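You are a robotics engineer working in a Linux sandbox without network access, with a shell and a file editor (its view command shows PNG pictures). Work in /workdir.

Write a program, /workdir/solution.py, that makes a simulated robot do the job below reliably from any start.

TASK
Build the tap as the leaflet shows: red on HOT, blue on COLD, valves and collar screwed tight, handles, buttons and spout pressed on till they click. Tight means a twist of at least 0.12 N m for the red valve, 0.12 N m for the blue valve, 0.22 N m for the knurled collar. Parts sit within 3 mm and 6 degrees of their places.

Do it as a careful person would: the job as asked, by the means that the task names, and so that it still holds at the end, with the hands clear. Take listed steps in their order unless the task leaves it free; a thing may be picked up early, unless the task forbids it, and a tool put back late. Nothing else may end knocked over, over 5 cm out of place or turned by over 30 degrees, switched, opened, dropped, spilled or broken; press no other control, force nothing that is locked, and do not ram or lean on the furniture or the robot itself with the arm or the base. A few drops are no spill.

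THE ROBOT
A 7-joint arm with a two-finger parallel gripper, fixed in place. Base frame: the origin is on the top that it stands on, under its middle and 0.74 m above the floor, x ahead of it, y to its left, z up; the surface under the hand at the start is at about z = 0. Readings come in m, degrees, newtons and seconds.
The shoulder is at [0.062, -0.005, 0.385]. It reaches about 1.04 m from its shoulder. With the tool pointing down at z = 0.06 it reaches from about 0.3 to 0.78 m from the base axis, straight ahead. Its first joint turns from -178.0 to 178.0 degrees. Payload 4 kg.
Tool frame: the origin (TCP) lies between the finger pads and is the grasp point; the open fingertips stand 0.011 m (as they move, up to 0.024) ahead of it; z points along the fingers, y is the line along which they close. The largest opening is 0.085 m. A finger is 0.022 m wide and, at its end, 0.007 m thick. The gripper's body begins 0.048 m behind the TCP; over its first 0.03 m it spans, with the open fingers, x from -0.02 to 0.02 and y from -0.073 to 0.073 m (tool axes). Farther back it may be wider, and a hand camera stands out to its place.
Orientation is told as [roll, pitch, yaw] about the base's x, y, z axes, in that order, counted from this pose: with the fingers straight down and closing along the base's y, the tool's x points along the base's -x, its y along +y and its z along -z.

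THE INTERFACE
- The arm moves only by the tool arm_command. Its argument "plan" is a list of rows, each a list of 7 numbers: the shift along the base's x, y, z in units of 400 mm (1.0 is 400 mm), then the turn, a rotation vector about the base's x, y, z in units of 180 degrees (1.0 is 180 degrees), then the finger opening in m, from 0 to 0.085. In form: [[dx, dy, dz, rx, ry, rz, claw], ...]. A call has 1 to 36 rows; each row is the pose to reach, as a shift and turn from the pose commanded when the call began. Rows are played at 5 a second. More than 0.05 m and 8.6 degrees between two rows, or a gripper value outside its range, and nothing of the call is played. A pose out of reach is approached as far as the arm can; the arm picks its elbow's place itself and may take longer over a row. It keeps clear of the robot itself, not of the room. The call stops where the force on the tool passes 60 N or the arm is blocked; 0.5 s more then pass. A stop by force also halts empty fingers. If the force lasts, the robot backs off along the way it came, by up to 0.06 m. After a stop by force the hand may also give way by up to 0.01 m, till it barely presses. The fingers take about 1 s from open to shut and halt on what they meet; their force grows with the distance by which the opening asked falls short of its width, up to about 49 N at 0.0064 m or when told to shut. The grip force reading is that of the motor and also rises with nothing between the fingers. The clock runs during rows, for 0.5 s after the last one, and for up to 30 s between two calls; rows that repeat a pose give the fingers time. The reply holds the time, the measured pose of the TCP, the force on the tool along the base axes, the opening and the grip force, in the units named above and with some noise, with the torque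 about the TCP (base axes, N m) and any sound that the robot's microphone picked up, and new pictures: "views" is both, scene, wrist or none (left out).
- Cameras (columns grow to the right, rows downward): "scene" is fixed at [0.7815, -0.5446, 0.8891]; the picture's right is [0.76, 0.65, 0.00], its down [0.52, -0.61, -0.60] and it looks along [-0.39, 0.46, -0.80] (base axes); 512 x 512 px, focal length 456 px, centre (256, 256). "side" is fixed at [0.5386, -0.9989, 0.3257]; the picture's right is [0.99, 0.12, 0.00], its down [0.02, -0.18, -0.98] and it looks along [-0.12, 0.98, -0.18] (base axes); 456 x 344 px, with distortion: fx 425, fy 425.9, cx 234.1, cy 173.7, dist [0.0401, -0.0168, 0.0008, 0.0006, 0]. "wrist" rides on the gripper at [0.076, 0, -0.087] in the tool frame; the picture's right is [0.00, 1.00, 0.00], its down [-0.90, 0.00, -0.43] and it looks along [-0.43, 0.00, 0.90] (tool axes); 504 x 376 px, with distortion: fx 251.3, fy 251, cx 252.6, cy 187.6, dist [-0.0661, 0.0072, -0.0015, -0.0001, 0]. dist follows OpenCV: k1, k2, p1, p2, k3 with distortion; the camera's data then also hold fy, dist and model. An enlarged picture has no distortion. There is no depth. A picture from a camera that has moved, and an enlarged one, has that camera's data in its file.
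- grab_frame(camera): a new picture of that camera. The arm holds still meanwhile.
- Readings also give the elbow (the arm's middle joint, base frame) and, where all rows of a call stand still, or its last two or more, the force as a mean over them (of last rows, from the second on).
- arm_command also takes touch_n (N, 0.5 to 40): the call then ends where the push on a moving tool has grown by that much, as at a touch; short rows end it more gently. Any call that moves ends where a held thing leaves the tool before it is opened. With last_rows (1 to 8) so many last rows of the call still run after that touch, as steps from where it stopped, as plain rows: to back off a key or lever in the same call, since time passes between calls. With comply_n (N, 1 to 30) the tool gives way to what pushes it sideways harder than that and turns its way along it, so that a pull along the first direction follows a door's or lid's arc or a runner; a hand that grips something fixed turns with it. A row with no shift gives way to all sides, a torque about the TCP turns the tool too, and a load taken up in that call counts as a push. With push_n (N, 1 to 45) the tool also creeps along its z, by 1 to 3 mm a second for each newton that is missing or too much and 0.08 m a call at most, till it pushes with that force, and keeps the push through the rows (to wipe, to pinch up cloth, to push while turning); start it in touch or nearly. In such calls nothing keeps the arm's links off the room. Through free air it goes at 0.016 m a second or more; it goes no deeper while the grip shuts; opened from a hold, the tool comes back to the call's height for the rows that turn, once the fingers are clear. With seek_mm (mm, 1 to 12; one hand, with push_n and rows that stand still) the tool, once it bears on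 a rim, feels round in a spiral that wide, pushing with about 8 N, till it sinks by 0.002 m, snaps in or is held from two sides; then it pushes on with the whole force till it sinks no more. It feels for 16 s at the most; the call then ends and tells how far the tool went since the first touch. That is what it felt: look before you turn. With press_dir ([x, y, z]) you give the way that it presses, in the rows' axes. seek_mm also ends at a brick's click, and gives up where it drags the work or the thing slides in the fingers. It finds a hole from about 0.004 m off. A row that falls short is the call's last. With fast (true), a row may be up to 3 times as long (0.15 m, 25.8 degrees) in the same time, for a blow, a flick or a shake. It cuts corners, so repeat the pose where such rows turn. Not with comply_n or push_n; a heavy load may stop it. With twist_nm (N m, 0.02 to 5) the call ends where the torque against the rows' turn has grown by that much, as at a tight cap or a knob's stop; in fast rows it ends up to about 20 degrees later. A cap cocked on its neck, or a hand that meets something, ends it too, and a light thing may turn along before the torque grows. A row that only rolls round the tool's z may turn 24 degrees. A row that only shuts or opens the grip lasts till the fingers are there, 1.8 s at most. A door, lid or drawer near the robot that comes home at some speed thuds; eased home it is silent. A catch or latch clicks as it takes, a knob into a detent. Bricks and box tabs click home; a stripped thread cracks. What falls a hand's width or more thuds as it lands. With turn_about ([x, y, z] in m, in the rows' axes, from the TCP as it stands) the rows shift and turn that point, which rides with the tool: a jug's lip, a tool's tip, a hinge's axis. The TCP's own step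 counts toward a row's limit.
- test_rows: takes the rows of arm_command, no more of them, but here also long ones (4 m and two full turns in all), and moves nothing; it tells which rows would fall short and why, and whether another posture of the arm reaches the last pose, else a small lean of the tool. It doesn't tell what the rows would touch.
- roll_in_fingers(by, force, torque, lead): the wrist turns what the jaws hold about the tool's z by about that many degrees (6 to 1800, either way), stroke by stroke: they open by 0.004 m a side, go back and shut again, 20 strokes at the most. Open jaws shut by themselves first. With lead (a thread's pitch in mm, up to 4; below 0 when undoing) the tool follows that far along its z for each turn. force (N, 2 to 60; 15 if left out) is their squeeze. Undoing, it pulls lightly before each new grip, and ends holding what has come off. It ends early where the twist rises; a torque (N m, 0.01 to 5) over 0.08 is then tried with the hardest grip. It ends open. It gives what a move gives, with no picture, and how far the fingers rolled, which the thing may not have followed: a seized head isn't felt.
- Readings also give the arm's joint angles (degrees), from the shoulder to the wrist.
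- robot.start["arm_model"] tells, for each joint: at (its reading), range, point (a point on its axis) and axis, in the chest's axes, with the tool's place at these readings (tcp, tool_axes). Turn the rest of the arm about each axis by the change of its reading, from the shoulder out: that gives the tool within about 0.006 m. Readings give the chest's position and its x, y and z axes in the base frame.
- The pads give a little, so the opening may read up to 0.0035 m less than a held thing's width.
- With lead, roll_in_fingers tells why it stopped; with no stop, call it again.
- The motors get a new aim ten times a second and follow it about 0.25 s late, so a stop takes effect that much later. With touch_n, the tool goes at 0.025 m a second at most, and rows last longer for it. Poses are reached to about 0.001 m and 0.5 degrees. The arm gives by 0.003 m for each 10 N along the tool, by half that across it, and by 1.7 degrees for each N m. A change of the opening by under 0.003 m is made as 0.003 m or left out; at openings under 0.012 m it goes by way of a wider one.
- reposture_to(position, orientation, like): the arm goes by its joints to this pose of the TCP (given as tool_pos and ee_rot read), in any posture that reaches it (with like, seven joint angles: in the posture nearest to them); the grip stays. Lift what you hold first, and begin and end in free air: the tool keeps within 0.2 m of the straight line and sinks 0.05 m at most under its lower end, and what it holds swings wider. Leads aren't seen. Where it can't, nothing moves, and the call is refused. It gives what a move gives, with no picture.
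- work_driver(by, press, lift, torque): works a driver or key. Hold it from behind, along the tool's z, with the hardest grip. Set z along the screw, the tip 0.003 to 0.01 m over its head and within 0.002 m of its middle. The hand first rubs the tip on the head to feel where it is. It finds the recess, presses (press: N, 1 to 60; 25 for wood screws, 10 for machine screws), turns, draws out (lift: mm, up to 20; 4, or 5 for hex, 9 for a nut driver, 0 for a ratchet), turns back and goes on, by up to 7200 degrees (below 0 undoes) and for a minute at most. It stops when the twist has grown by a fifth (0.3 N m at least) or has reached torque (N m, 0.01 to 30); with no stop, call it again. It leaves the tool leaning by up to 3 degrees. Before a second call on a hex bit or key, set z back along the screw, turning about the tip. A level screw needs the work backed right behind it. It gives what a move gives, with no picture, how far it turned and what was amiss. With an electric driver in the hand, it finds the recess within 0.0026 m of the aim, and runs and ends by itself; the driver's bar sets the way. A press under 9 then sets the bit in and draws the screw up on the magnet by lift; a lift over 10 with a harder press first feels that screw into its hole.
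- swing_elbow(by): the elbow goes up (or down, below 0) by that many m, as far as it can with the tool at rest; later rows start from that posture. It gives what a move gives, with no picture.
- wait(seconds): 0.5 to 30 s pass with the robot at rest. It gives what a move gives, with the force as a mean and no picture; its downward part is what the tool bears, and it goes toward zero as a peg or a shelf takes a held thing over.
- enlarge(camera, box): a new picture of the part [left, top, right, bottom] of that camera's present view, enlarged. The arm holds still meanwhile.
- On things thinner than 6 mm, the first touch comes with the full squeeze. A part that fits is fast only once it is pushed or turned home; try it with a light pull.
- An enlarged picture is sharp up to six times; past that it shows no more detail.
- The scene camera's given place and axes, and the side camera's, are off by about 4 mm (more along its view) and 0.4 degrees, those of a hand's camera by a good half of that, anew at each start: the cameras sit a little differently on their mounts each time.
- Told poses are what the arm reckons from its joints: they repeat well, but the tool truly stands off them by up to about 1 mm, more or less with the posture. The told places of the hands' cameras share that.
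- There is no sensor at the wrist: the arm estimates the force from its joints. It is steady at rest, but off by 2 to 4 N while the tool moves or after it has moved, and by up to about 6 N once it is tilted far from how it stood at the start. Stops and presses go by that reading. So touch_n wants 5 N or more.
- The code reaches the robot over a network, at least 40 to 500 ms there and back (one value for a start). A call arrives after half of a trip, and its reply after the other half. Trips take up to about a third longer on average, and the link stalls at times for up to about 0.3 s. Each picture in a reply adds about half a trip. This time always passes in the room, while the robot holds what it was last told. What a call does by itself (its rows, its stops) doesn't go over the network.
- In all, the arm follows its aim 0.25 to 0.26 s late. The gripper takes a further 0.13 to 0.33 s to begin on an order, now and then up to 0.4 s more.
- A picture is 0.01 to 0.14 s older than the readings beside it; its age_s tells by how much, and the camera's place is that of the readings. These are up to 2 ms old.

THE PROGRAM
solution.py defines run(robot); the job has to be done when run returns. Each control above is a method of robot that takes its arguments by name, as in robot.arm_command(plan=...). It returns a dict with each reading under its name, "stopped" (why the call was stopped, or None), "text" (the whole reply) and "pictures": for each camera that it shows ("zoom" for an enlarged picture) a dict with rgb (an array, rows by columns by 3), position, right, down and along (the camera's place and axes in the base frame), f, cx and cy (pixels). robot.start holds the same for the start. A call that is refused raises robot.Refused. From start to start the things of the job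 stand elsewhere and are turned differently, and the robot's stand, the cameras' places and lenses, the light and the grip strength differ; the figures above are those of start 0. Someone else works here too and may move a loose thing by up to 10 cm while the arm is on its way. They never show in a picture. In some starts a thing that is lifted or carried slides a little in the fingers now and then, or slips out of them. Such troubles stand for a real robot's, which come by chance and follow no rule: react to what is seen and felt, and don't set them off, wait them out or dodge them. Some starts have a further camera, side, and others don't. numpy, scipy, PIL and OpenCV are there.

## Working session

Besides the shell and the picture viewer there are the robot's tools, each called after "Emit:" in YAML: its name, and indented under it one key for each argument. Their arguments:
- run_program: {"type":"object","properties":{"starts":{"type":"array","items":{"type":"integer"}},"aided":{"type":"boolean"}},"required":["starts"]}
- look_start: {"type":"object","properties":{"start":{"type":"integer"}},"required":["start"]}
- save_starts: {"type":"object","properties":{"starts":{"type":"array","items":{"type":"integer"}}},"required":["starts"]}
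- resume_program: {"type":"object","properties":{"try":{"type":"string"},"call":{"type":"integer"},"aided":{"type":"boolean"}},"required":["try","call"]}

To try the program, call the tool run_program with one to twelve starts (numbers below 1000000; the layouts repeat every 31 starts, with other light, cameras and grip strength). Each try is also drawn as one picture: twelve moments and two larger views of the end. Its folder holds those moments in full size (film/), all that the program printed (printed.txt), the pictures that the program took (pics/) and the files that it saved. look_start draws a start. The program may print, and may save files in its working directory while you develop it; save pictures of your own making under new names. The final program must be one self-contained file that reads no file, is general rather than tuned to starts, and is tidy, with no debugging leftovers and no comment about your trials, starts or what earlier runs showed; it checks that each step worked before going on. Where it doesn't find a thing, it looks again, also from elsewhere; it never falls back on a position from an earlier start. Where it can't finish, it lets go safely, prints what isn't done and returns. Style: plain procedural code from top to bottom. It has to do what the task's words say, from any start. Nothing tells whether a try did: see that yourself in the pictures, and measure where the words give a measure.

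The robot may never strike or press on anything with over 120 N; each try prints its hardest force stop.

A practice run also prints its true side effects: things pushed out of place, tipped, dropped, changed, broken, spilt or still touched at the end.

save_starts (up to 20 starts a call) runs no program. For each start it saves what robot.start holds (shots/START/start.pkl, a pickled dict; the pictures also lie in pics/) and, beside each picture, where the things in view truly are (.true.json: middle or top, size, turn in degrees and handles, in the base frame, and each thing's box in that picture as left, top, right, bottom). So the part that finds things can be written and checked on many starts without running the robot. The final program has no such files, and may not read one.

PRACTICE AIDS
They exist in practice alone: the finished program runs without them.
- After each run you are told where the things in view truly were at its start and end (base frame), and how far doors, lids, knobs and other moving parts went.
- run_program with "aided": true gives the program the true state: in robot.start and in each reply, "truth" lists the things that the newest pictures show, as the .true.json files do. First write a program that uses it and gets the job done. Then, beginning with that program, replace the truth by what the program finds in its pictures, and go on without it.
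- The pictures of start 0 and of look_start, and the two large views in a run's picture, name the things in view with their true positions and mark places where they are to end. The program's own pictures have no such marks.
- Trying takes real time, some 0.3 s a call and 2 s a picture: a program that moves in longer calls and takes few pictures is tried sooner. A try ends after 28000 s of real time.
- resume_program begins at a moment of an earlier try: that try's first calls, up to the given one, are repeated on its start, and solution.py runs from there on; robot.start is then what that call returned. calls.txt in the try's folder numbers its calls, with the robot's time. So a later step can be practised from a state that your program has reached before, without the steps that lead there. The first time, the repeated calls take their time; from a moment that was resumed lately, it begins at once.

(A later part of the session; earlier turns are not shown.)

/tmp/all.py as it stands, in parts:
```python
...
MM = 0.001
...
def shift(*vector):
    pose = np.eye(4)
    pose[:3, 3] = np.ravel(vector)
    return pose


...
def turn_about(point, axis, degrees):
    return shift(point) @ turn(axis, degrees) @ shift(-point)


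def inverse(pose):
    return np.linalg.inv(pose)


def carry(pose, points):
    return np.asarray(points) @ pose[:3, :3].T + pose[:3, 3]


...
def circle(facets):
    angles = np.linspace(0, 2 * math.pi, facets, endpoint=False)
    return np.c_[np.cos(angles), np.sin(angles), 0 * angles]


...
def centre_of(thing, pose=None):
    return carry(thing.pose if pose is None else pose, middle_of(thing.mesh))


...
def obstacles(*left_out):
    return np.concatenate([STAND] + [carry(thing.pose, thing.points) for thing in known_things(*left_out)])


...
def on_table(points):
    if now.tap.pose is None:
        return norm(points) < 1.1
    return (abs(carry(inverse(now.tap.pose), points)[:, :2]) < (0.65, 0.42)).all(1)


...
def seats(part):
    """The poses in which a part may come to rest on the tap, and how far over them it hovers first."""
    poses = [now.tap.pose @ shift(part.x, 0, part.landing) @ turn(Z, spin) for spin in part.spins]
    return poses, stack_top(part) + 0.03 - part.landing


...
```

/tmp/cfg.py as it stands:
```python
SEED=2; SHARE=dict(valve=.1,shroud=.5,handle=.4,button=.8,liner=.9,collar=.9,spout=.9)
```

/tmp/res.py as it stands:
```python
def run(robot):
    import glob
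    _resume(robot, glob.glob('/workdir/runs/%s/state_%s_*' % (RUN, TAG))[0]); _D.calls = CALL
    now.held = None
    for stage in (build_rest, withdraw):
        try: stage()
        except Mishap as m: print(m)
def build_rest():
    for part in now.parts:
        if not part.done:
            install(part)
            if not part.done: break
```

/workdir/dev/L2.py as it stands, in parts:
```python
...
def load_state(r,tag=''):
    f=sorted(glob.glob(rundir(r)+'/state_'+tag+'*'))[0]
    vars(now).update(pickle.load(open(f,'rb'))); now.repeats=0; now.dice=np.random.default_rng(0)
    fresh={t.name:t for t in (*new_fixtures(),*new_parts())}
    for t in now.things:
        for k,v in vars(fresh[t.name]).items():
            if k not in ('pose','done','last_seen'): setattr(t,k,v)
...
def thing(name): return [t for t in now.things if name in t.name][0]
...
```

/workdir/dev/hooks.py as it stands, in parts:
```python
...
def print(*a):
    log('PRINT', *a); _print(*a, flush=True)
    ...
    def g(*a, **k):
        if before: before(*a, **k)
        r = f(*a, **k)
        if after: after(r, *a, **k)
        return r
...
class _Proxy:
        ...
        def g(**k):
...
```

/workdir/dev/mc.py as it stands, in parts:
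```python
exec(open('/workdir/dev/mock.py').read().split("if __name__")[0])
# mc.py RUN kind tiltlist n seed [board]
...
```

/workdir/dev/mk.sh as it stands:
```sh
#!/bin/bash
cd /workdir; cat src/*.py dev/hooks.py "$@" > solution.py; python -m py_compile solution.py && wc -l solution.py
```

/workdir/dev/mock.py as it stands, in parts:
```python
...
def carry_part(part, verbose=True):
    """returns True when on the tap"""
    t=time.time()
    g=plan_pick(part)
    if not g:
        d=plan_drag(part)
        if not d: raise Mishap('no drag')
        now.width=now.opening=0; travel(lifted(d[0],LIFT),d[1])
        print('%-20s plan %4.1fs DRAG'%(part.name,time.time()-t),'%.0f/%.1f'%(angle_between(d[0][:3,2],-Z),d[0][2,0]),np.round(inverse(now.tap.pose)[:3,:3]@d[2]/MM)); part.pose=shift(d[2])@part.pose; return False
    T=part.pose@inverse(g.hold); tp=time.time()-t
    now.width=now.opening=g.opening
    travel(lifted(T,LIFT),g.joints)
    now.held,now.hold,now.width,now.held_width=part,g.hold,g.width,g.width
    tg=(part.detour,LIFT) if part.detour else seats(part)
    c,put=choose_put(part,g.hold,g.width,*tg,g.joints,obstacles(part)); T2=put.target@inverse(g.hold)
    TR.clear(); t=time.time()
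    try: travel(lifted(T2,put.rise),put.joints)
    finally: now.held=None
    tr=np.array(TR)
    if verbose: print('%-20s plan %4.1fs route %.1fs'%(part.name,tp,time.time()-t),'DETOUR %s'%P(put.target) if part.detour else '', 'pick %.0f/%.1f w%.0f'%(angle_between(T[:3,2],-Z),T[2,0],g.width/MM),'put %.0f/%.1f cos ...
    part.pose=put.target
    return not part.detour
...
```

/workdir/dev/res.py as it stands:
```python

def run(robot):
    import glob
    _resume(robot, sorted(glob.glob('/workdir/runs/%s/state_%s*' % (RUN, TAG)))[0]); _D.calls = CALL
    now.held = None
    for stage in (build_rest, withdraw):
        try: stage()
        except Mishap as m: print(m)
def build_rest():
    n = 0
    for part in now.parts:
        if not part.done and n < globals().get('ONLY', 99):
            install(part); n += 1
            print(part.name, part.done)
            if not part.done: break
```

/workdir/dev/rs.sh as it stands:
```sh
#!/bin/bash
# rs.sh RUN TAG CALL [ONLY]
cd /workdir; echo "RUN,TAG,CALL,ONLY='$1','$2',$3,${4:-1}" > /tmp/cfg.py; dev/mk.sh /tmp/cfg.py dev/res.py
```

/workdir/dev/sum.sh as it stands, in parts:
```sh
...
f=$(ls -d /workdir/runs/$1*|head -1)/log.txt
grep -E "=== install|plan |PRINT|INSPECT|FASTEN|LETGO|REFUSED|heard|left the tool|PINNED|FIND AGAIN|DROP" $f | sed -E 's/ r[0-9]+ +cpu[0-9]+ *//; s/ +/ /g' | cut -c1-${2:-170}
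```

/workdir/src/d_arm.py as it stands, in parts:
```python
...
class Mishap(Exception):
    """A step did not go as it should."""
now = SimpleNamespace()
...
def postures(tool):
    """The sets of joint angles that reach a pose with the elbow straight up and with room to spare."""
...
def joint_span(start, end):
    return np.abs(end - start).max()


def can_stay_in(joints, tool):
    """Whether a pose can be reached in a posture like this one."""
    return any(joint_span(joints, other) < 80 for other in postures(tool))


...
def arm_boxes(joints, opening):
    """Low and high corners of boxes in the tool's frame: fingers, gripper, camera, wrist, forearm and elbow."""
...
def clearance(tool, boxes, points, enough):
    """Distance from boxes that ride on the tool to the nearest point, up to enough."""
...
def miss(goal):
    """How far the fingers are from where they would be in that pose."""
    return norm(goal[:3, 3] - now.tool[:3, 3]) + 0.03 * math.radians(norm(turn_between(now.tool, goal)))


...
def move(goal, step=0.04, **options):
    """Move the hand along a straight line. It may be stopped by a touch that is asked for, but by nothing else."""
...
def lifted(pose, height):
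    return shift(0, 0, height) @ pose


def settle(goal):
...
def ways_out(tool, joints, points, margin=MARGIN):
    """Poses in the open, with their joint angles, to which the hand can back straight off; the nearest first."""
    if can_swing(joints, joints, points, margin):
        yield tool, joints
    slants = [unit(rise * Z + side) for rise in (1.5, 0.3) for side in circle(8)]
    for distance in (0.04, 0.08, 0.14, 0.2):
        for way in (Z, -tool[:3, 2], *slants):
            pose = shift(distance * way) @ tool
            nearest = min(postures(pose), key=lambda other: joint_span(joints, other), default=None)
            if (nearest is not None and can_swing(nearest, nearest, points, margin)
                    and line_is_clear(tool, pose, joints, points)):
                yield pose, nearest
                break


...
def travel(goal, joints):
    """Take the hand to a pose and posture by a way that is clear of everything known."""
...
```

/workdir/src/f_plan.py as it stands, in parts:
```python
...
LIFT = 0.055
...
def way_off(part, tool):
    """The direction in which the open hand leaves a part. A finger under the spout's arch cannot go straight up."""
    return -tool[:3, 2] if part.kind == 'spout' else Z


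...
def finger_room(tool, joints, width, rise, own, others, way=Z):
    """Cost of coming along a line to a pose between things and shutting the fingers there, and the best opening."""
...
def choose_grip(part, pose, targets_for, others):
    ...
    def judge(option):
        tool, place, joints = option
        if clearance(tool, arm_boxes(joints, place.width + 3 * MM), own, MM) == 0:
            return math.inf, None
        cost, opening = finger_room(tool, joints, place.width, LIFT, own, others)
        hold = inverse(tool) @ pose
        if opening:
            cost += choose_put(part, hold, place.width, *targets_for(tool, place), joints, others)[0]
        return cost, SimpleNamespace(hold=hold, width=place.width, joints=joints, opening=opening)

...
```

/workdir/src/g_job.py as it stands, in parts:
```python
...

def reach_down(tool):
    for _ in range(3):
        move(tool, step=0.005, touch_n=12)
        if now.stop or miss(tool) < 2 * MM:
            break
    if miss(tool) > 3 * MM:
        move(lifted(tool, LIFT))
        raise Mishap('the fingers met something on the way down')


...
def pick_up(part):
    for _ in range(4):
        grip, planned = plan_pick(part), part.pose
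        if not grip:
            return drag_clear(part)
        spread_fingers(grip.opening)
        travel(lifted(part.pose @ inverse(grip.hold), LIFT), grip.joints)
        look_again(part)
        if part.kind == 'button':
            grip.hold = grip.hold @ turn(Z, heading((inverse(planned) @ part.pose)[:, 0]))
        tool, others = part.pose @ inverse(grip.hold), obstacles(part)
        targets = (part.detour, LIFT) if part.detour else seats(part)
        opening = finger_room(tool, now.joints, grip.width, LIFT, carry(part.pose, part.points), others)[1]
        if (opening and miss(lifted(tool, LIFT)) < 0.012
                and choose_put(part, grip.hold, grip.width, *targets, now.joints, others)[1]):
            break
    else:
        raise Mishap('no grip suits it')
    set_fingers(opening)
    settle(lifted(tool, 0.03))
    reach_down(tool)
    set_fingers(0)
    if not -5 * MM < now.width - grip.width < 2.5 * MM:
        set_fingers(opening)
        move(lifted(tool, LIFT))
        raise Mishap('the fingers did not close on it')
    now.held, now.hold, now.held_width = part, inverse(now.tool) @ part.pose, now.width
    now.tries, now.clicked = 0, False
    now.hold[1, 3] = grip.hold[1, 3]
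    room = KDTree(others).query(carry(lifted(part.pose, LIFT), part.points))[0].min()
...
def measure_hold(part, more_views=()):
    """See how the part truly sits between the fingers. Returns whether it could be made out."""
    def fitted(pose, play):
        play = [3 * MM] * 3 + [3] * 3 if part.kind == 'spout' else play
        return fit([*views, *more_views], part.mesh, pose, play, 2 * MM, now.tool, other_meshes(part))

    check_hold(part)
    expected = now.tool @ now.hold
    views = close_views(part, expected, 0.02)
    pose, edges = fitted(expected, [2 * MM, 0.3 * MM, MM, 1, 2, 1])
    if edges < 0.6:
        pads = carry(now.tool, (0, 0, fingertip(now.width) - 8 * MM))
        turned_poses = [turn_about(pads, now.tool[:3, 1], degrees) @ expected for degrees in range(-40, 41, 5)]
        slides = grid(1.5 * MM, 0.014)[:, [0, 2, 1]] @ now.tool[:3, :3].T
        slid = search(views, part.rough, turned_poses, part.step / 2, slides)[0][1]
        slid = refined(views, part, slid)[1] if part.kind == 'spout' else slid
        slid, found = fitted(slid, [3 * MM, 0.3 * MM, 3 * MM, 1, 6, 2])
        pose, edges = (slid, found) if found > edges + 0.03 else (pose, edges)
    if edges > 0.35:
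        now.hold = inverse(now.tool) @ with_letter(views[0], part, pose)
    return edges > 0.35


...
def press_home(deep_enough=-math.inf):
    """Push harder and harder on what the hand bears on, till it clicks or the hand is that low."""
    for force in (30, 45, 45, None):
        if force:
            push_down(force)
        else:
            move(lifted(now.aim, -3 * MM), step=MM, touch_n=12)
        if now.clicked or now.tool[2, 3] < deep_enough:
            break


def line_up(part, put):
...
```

```bash
cd /workdir; cp -r src old/src_053; python - <<'E'
import re
def sub(f,a,b):
    s=open('src/'+f).read(); assert s.count(a)==1,(f,a,s.count(a)); open('src/'+f,'w').write(s.replace(a,b))
sub('g_job.py',"[2 * MM, 0.3 * MM, MM, 1, 2, 1]","[2 * MM, MM, MM, 1, 2, 1]")
sub('g_job.py',"[3 * MM, 0.3 * MM, 3 * MM, 1, 6, 2]","[3 * MM, MM, 3 * MM, 1, 6, 2]")
sub('g_job.py','''    """Push harder and harder on what the hand bears on, till it clicks or the hand is that low."""
    for force in (30, 45, 45, None):
''','''    """Push harder and harder on what the hand bears on, till it clicks or the hand is that low.

    An earlier click does not end this, for a part can also click as it drops into its bore.
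    """
    earlier, now.clicked = now.clicked, False
    for force in (30, 45, 45, None):
''')
sub('g_job.py','''        if now.clicked or now.tool[2, 3] < deep_enough:
            break
''','''        if now.clicked or now.tool[2, 3] < deep_enough:
            break
    now.clicked = now.clicked or earlier
''')
sub('d_arm.py','''def can_stay_in(joints, tool):
''','''def nearest_posture(joints, tool):
    return min(postures(tool), key=lambda other: joint_span(joints, other), default=None)


def can_stay_in(joints, tool):
''')
sub('d_arm.py',"            nearest = min(postures(pose), key=lambda other: joint_span(joints, other), default=None)\n","            nearest = nearest_posture(joints, pose)\n")
sub('f_plan.py','''    """The direction in which the open hand leaves a part. A finger under the spout's arch cannot go straight up."""
''','''    """The line on which the open hand comes to a part and leaves it. The spout's arch bars the way straight up."""
''')
sub('f_plan.py','''        if clearance(tool, arm_boxes(joints, place.width + 3 * MM), own, MM) == 0:
            return math.inf, None
        cost, opening = finger_room(tool, joints, place.width, LIFT, own, others)
''','''        way = way_off(part, tool)
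        hovering = nearest_posture(joints, shift(LIFT * way) @ tool)
        if hovering is None or clearance(tool, arm_boxes(joints, place.width + 3 * MM), own, MM) == 0:
            return math.inf, None
        cost, opening = finger_room(tool, hovering, place.width, LIFT, own, others, way)
''')
sub('f_plan.py',"SimpleNamespace(hold=hold, width=place.width, joints=joints, opening=opening)","SimpleNamespace(hold=hold, width=place.width, way=way, joints=hovering, opening=opening)")
sub('g_job.py','''def reach_down(tool):
''','''def reach_down(tool, way=Z):
''')
sub('g_job.py','''        move(lifted(tool, LIFT))
        raise Mishap('the fingers met''','''        move(shift(LIFT * way) @ tool)
        raise Mishap('the fingers met''')
sub('g_job.py',"travel(lifted(part.pose @ inverse(grip.hold), LIFT), grip.joints)","travel(shift(LIFT * grip.way) @ part.pose @ inverse(grip.hold), grip.joints)")
sub('g_job.py','''        opening = finger_room(tool, now.joints, grip.width, LIFT, carry(part.pose, part.points), others)[1]
        if (opening and miss(lifted(tool, LIFT)) < 0.012
''','''        opening = finger_room(tool, now.joints, grip.width, LIFT, carry(part.pose, part.points), others, grip.way)[1]
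        if (opening and miss(shift(LIFT * grip.way) @ tool) < 0.012
''')
sub('g_job.py','''    settle(lifted(tool, 0.03))
    reach_down(tool)
''','''    settle(shift(0.03 * grip.way) @ tool)
    reach_down(tool, grip.way)
''')
sub('g_job.py','''        move(lifted(tool, LIFT))
        raise Mishap('the fingers did not''','''        move(shift(LIFT * grip.way) @ tool)
        raise Mishap('the fingers did not''')
s=open('dev/mock.py').read().replace("travel(lifted(T,LIFT),g.joints)\n    now.held","travel(shift(LIFT*g.way)@T,g.joints); now.tool=now.aim=lifted(T,LIFT); now.joints=nearest_posture(now.joints,now.tool)\n    now.held"); open('dev/mock.py','w').write(s)
E
cat dev/mc.py dev/mcall.sh dev/mcsum.sh | head -80
cat > /tmp/sp.py <<'E'
exec(open('/workdir/dev/mock.py').read().split("if __name__")[0])
rng=np.random.default_rng(1)
for r in sys.argv[1:]:
    print('==',r)
    for k in range(4):
        load_state(r,'10'); part=thing('spout')
        if k: part.pose=shift(*rng.normal(0,2*MM,2),rng.normal(0,MM))@turn_about(centre_of(part),rng.normal(0,1,3),1.3)@part.pose
        try:
            for _ in range(3):
                if carry_part(part): break
        except Mishap as e: print('   FAIL',e)
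E
python /tmp/sp.py 053_start148
```

```text
exec(open('/workdir/dev/mock.py').read().split("if __name__")[0])
# mc.py RUN kind tiltlist n seed [board]
r,kind,n,seed=sys.argv[1],sys.argv[2],int(sys.argv[4]),int(sys.argv[5])
tilts=eval(sys.argv[3]); rng=np.random.default_rng(seed)
for tilt in tilts:
  for k in range(n):
    load_state(r,'00'); part=thing(kind)
    for p in now.parts[:now.parts.index(part)]:
        p.pose=seats(p)[0][0]@shift(0,0,p.home-p.landing); p.done=True
    others=obstacles(part)
    while True:
        onboard=len(sys.argv)>6
        off=rng.uniform((-.135,-.045),(.135,.045)) if onboard else rng.uniform((-.3,-.27),(.3,.12))
        pose=shift(carry(now.tap.pose,(*off,0))*(1,1,0)+Z*0.0205*onboard)@resting(part.solid,turn(Y if kind=='spout' else X,tilt)@turn(Z,0 if kind=='spout' else rng.uniform(0,360) if tilt%180==0 or kind not in('valve','handle') else 0),rng.uniform(0,360))
        pts=carry(pose,part.points)[::3]; oo=others[(norm(others[:,:2]-centre_of(part,pose)[:2])<part.size)&(others[:,2]>0.0202*onboard)]
        inb=(abs(off)<(.14,.05)).all()
        if inb==onboard and (len(oo)==0 or norm(oo[:,None]-pts[None]).min()>0.003): break
    part.pose=pose; print('--',kind,tilt,np.round(off/MM),flush=True)
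    try:
        for _ in range(4):
            if carry_part(part): break
            t=angle_between(part.pose[:3,2],Z)
            want={'button':(0,50,90,180),'liner':(0,82,180),'handle':(0,27,153,180)}.get(part.kind,(0,90,180))
            if part.kind not in('valve','spout'):
                if part.kind=='handle': new=0 if t<90 else 180
                else: new=min(want,key=lambda w:abs(w-t))
                ax=unit(np.cross(Z,part.pose[:3,2]))
                part.pose=shift(centre_of(part)*(1,1,0))@resting(part.solid,turn(ax,new-t)@shift(-part.pose[:3,3])@part.pose,0)
        else: print('FAIL loop')
    except Mishap as e:
        print('FAIL',e); import traceback; tb=traceback.extract_tb(e.__traceback__); print('    ',[(f.name,f.lineno) for f in tb[1:]])
        pickle.dump(dict(vars(now)),open('/tmp/fail_%s_%s_%d.pkl'%(kind,tilt,k),'wb'))
# mcall.sh RUN seed n
set -f
cd /workdir
for k in "valve [90,90,0]" "shroud [0,90,180]" "handle [0,180,27]" "button [0,90,180]" "liner [0,82,180]" "collar [0,90,180]" "spout [90,-90]"; do
 a=($k)
 nice python dev/mc.py $1 ${a[0]} "${a[1]}" $3 $2 > /tmp/mc_$1_${a[0]}_table.txt 2>&1
 [ ${a[0]} != spout ] && nice python dev/mc.py $1 ${a[0]} "${a[1]}" 3 $2 board > /tmp/mc_$1_${a[0]}_board.txt 2>&1
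done
for f in /tmp/mc_*; do echo $f $(grep -c '^--' $f) drags $(grep -c DRAG $f) fails $(grep -c FAIL $f); grep -E "^--|FAIL" $f | grep -B1 FAIL | grep -v '^--$' | paste - - ; done
== 053_start148
spout                plan  0.4s route 4.5s  pick 30/-0.5 w21 put 33/-0.6 cost 1.9 top 257 end 217 len 305
spout                plan  0.4s route 4.9s  pick 30/-0.5 w21 put 34/-0.6 cost 1.9 top 257 end 217 len 309
spout                plan  0.4s route 4.3s  pick 30/-0.5 w21 put 33/-0.5 cost 1.9 top 257 end 217 len 306
spout                plan  0.4s route 3.9s  pick 30/-0.5 w21 put 33/-0.5 cost 1.9 top 257 end 217 len 304
```

```bash
cd /workdir; dev/rs.sh 053_start148 10 397 1
```

```text
2042 solution.py
```

Emit:
resume_program:
  try: "053_start148"
  call: 397

```text
start 148: the program ran to its end; ended at 950 s after 36 calls; force stops 0; side effects: none; picture: runs/055_start148/film.png
truly, at the start (base frame, m): valve shroud middle [0.357, 0.077, 0.01], turned -64.0 degrees; valve shroud middle [0.176, 0.429, 0.01], turned -24.0 degrees; white spout liner middle [0.393, 0.567, 0.016], turned -47.0 degrees; red valve middle [0.116, 0.56, 0.012], turned 17.0 degrees; red cross handle middle [0.422, 0.447, 0.011], turned -131.0 degrees; red index button middle [0.124, 0.675, 0.008], turned -52.0 degrees; blue valve middle [0.237, 0.558, 0.012], turned 144.0 degrees; blue cross handle middle [0.321, 0.247, 0.011], turned -96.0 degrees; blue index button middle [0.237, 0.361, 0.008], turned -155.0 degrees; knurled collar middle [0.038, 0.47, 0.012], turned -87.0 degrees; swan neck spout middle [0.307, 0.75, 0.081], turned -90.0 degrees
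truly, at the end (base frame, m): valve shroud middle [0.311, 0.41, 0.08], turned -61.0 degrees; valve shroud middle [0.311, 0.59, 0.08], turned -11.0 degrees; white spout liner middle [0.31, 0.5, 0.075], turned -21.0 degrees; red valve middle [0.31, 0.59, 0.078], turned 120.0 degrees; red cross handle middle [0.31, 0.59, 0.104], turned -90.0 degrees; red index button middle [0.31, 0.59, 0.118], turned -90.0 degrees; blue valve middle [0.31, 0.41, 0.078], turned 30.0 degrees; blue cross handle middle [0.31, 0.41, 0.104], turned -90.0 degrees; blue index button middle [0.31, 0.41, 0.118], turned -89.0 degrees; knurled collar middle [0.31, 0.5, 0.083], turned -146.0 degrees; swan neck spout middle [0.26, 0.5, 0.131], turned -90.0 degrees; leaflet middle [0.609, 0.415, 0.133], turned -99.0 degrees
spout True
```

```bash
cd /workdir; grep -v "look \[" runs/055_start148/log.txt | sed -E 's/ r[0-9]+ +cpu[0-9]+ *//; s/ +/ /g' | cut -c1-230
```

```text
[ 0 c397] === install spout
[ 0 c397] plan spout tool (-237.6 53.2 99.1 | yaw 32.1 tilt 30.3) camup -0.50 width 0.021 open 0.037000000000000005 J [ 57. 68. 0. 45. -32. 52. -100.] 
[ 905 c398] . arm_c 1 (-0.1 -0.0 145.2 | yaw 49.3 tilt 0.1) w37.2 F [-0.6 0.3 0.3] J [ 73 50 18 81 -17 52 -91] 
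[ 905 c398] route 2 0.02
[ 906 c399] . arm_c 2 (-0.6 -0.7 185.7 | yaw 49.3 tilt 0.1) w37.2 F [-1.7 2. -1.1] J [ 74 47 19 79 -16 56 -92] 
[ 906 c399] route 2 0.02
[ 908 c400] . repos 0 (-212.2 63.1 186.4 | yaw 32.0 tilt 30.4) w37.2 F [-3. 1.5 2.6] J [ 57 65 0 45 -30 55 -102] 
[ 909 c401] . arm_c 1 (-213.4 63.8 150.1 | yaw 32.1 tilt 30.7) w37.2 F [-1.9 2.8 3.5] J [ 56 68 -1 46 -31 52 -100] 
[ 909 c403] fit #2 c402 edges 0.78 moved [0.6 0.1 1.1] [0.6 2.1 0.2]
[ 909 c403] like wrist spout 0.78 (-248.6 52.6 5.6 | yaw -0.5 tilt 3.5)
[ 910 c404] . arm_c 1 (-224.0 58.9 123.1 | yaw 31.4 tilt 31.5) w37.2 F [-2. 1.3 3.8] J [ 56 73 -1 40 -32 54 -100] 
[ 911 c405] . arm_c 1 (-223.2 57.7 121.6 | yaw 31.3 tilt 31.4) w37.2 F [-2.3 2.6 2.4] J [ 56 73 -1 40 -32 54 -100] 
[ 912 c406] . arm_c 1 (-224.2 57.8 123.7 | yaw 31.2 tilt 31.6) w37.2 F [-3. 2. 2.4] J [ 56 72 -1 41 -32 53 -100] 
[ 914 c407] . arm_c 6 (-238.9 53.0 97.3 | yaw 31.2 tilt 31.5) w37.2 F [-2.3 2. 3.8] J [ 58 76 -1 36 -32 53 -101] {'touch_n': 12} 
[ 915 c408] . arm_c 1 (-238.9 52.8 98.1 | yaw 31.2 tilt 31.5) w21.3 F [-3.4 1.8 3.5] J [ 58 76 -1 36 -32 53 -101] 
[ 917 c409] . arm_c 3 (-238.3 52.9 153.2 | yaw 31.3 tilt 31.4) w21.3 F [-2.1 1.9 -0.6] J [ 58 72 0 37 -31 57 -104] 
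[ 917 c409] route 2 0.02
[ 919 c410] . arm_c 2 (-237.6 53.3 193.1 | yaw 31.3 tilt 31.3) w21.3 F [-2.3 3. -0.7] J [ 58 69 1 35 -30 61 -106] 
[ 919 c410] route 2 0.02
[ 924 c411] . repos 0 (9.5 5.1 257.3 | yaw 30.0 tilt 32.9) w21.3 F [-2.2 3.1 -0.1] J [ 45 36 -1 95 -44 48 -76] 
[ 925 c412] . arm_c 2 (10.1 6.4 216.9 | yaw 29.9 tilt 33.0) w21.3 F [-1.9 0.9 1.2] J [ 43 40 -3 97 -46 44 -71] 
[ 925 c413] hold before [40.9 0. 83.6] [-0.547 0.001 -0.837]
[ 925 c415] fit #5 c414 edges 0.63 moved [-1.1 1. -0.6] [0.2 0.4 1.5]
[ 925 c415] hold [38.8 0.2 86.1] [-0.541 -0.004 -0.841]
[ 925 c415] fit #6 c413 edges 0.45 moved [0.3 0.5 0. ] [0. 0. 0.]
[ 927 c416] . arm_c 1 (12.1 6.8 191.7 | yaw 28.6 tilt 32.9) w20.7 F [-3.2 3.9 0.7] J [ 42 42 -4 99 -49 39 -68] 
[ 932 c417] . arm_c 23 (12.0 6.9 147.0 | yaw 28.5 tilt 32.9) w20.7 F [-2.1 2.4 1.9] J [ 41 48 -7 100 -52 34 -62] {'touch_n': 10} 
[ 935 c418] . arm_c 12 (12.1 6.1 145.2 | yaw 29.1 tilt 33.6) w20.7 F [-5.8 -5.6 29.8] J [ 40 48 -8 100 -53 34 -60] {'push_n': 30, 'press_dir': [0, 0, -1]} >> heard: snap
[ 935 c418] LETGO spout (0.0 -0.0 54.0 | yaw -0.0 tilt 0.0)
[ 935 c419] . arm_c 1 (12.1 6.1 145.2 | yaw 29.1 tilt 33.6) w20.7 F [-3.7 -1.1 15. ] J [ 40 48 -8 100 -53 34 -60] 
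[ 936 c420] . arm_c 1 (12.1 6.1 145.2 | yaw 29.1 tilt 33.6) w20.7 F [-2.7 1.2 7.7] J [ 40 48 -8 100 -53 34 -60] 
[ 937 c421] . arm_c 1 (12.1 6.1 145.2 | yaw 29.1 tilt 33.6) w20.7 F [-2.6 1.8 6.2] J [ 40 48 -8 100 -53 34 -60] 
[ 939 c422] . arm_c 1 (12.1 6.1 145.2 | yaw 29.1 tilt 33.6) w37.2 F [-1.9 2.2 3.9] J [ 40 48 -8 100 -53 34 -60] 
[ 940 c423] . arm_c 4 (45.5 24.4 200.4 | yaw 28.3 tilt 32.6) w37.2 F [-1.7 1.5 0.8] J [ 38 40 -4 101 -48 41 -65] 
[ 941 c424] . arm_c 1 (45.1 24.5 199.1 | yaw 28.3 tilt 32.6) w50.1 F [-1.5 1.6 0.8] J [ 38 41 -4 101 -48 41 -65] 
[ 941 c424] route 2 0.02
[ 942 c425] . arm_c 1 (44.9 24.5 237.9 | yaw 27.8 tilt 31.6) w50.1 F [-1.7 2.1 2.5] J [ 41 36 -1 99 -44 46 -72] 
[ 942 c425] route 2 0.02
[ 946 c426] . repos 0 (-0.5 -0.6 257.4 | yaw 28.3 tilt 0.1) w50.1 F [-0.7 0.1 -0.2] J [ 64 41 1 75 -1 64 -124] 
[ 946 c427] . arm_c 1 (0.7 0.1 258.2 | yaw 28.3 tilt 0.1) w50.1 F [-0.6 0.9 -0.1] J [ 64 41 1 75 -1 64 -124] 
[ 946 c429] fit #7 c428 edges 0.65 moved [-0.1 0.1 -0. ] [0. 0. 0.]
[ 946 c429] fit #9 c428 edges 0.73 moved [-0.6 0.3 -1.3] [ 0. -0.2 -0.3]
[ 946 c429] like wrist spout 0.73 (-0.1 -0.2 52.9 | yaw -0.3 tilt 0.3)
[ 946 c429] fit #11 c428 edges 0.73 moved [-0.6 0.3 -4.2] [ 0. -0.3 -0.3]
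[ 946 c429] like wrist spout 0.73 (-0.1 -0.2 53.1 | yaw -0.3 tilt 0.3)
[ 946 c429] fit #13 c428 edges 0.73 moved [-0.5 0.4 1.6] [ 0.1 -0.1 -0.3]
[ 946 c429] like wrist spout 0.73 (-0.2 -0.4 52.7 | yaw -0.3 tilt 0.2)
[ 946 c429] INSPECT spout (0.1 -0.1 52.9 | yaw -0.3 tilt 0.3)
[ 946 c429] FASTEN spout True (0.1 -0.1 52.9 | yaw -0.3 tilt 0.3)
[ 948 c430] . arm_c 1 (0.6 0.2 256.8 | yaw 28.3 tilt 0.0) w50.1 F [-0.7 1.3 1.2] J [ 64 41 1 75 -1 64 -124] 
[ 948 c432] fit #14 c431 edges 0.65 moved [ 0.1 0.1 -0. ] [0. 0. 0.]
[ 948 c432] fit #16 c431 edges 0.71 moved [-0.1 0.3 0. ] [0.1 0. 0.1]
[ 948 c432] like wrist spout 0.71 (-0.5 -0.3 52.9 | yaw -0.2 tilt 0.3)
[ 948 c432] fit #18 c431 edges 0.72 moved [-0.1 0.3 -2.8] [ 0.1 -0.1 0.1]
[ 948 c432] like wrist spout 0.72 (-0.4 -0.1 53.1 | yaw -0.2 tilt 0.3)
[ 948 c432] fit #20 c431 edges 0.72 moved [-0. 0.4 2.9] [0.2 0.1 0.2]
[ 948 c432] like wrist spout 0.72 (-0.8 -0.3 52.7 | yaw -0.1 tilt 0.3)
[ 948 c432] INSPECT spout (-0.2 -0.2 53.1 | yaw -0.2 tilt 0.3)
[ 948 c432] === end spout True
[ 948 c432] PRINT spout True
[ 950 c433] . arm_c 3 (1.0 0.2 337.4 | yaw 28.3 tilt 0.1) w50.1 F [-1.3 1.6 -1. ] J [ 64 37 2 67 -1 76 -124] 
```

View /workdir/runs/055_start148/film.png

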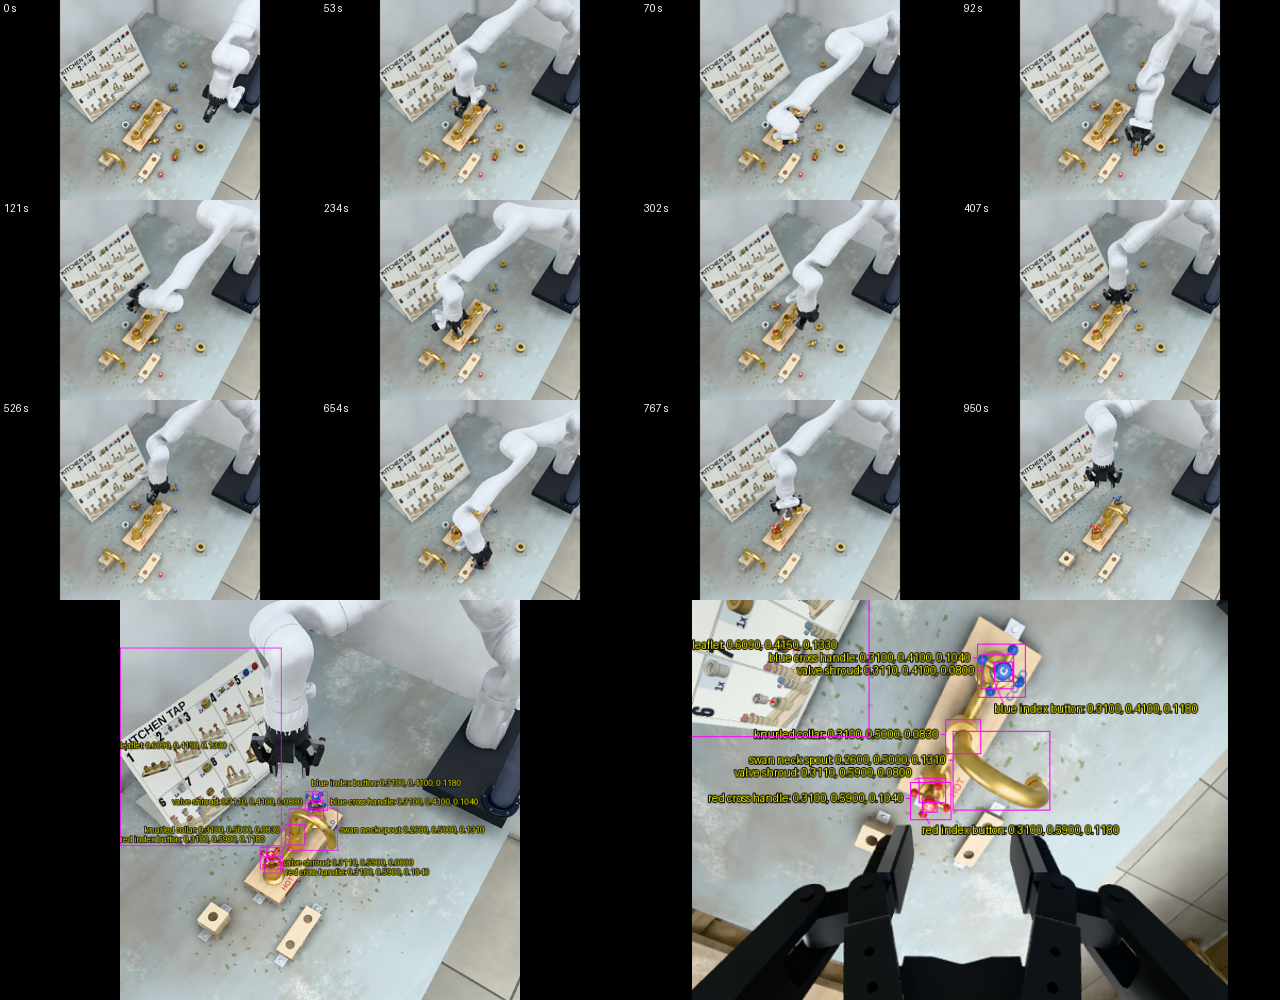

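```bash
cd /workdir; cat > dev/sweep.py <<'E'
exec(open('/workdir/dev/mock.py').read().split("if __name__")[0])
import io,contextlib
seed=int(sys.argv[1]); rng=np.random.default_rng(seed); moved=float(sys.argv[2])
for r in sys.argv[3:]:
    load_state(r,'00'); print('==',r,flush=True)
    for part in now.parts:
        if part.pose is None: print('   unknown',part.name); continue
        tip=1.3 if part.kind=='spout' else 0.3
        part.pose=shift(*rng.normal(0,1.2*MM,2),rng.normal(0,.4*MM))@turn_about(centre_of(part),rng.normal(0,1,3)*(tip,tip,1),1)@part.pose
    for part in now.parts:
        if part.pose is not None:
            if moved and part.kind!='spout':
                others=obstacles(part)
                for _ in range(50):
                    pose=shift(*(circle(64)[rng.integers(64)]*rng.uniform(.02,moved)))@part.pose
                    if KDTree(others).query(carry(pose,part.points))[0].min()>0.008 and on_table(centre_of(part,pose)[None])[0] and (abs(carry(inverse(now.tap.pose),centre_of(part,pose))[:2])>(.15,.06)).any(): part.pose=pose; break
            where=np.round(centre_of(part),3); buf=io.StringIO(); note=''
            try:
                with contextlib.redirect_stdout(buf):
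                    for n in range(5):
                        if carry_part(part): break
                    else: note='FAIL loop'
            except Mishap as e: note='FAIL %s'%e
            if note or n>1 or 'DRAG' in buf.getvalue(): print('  ',part.name,where,note,'\n'+buf.getvalue().rstrip(),flush=True)
        now.held=None
        part.pose=seats(part)[0][0]@shift(0,0,part.home-part.landing); part.done=True
E
sed -i 's/now.width=now.opening=0; travel(lifted(d\[0\],LIFT),d\[1\])/now.width=now.opening=0; travel(drawn_back(d[0]),d[1])/' dev/mock.py
R=$(ls -d runs/05[1-3]_* | xargs -n1 basename | tr '\n' ' ')
(for s in 1 2; do nice python dev/sweep.py $s 0 $R > /tmp/sw_$s.txt 2>&1; done; nice python dev/sweep.py 3 0.1 $R > /tmp/sw_3.txt 2>&1 ) > /dev/null 2>&1 &
dev/mk.sh
```

```text
2026 solution.py
```

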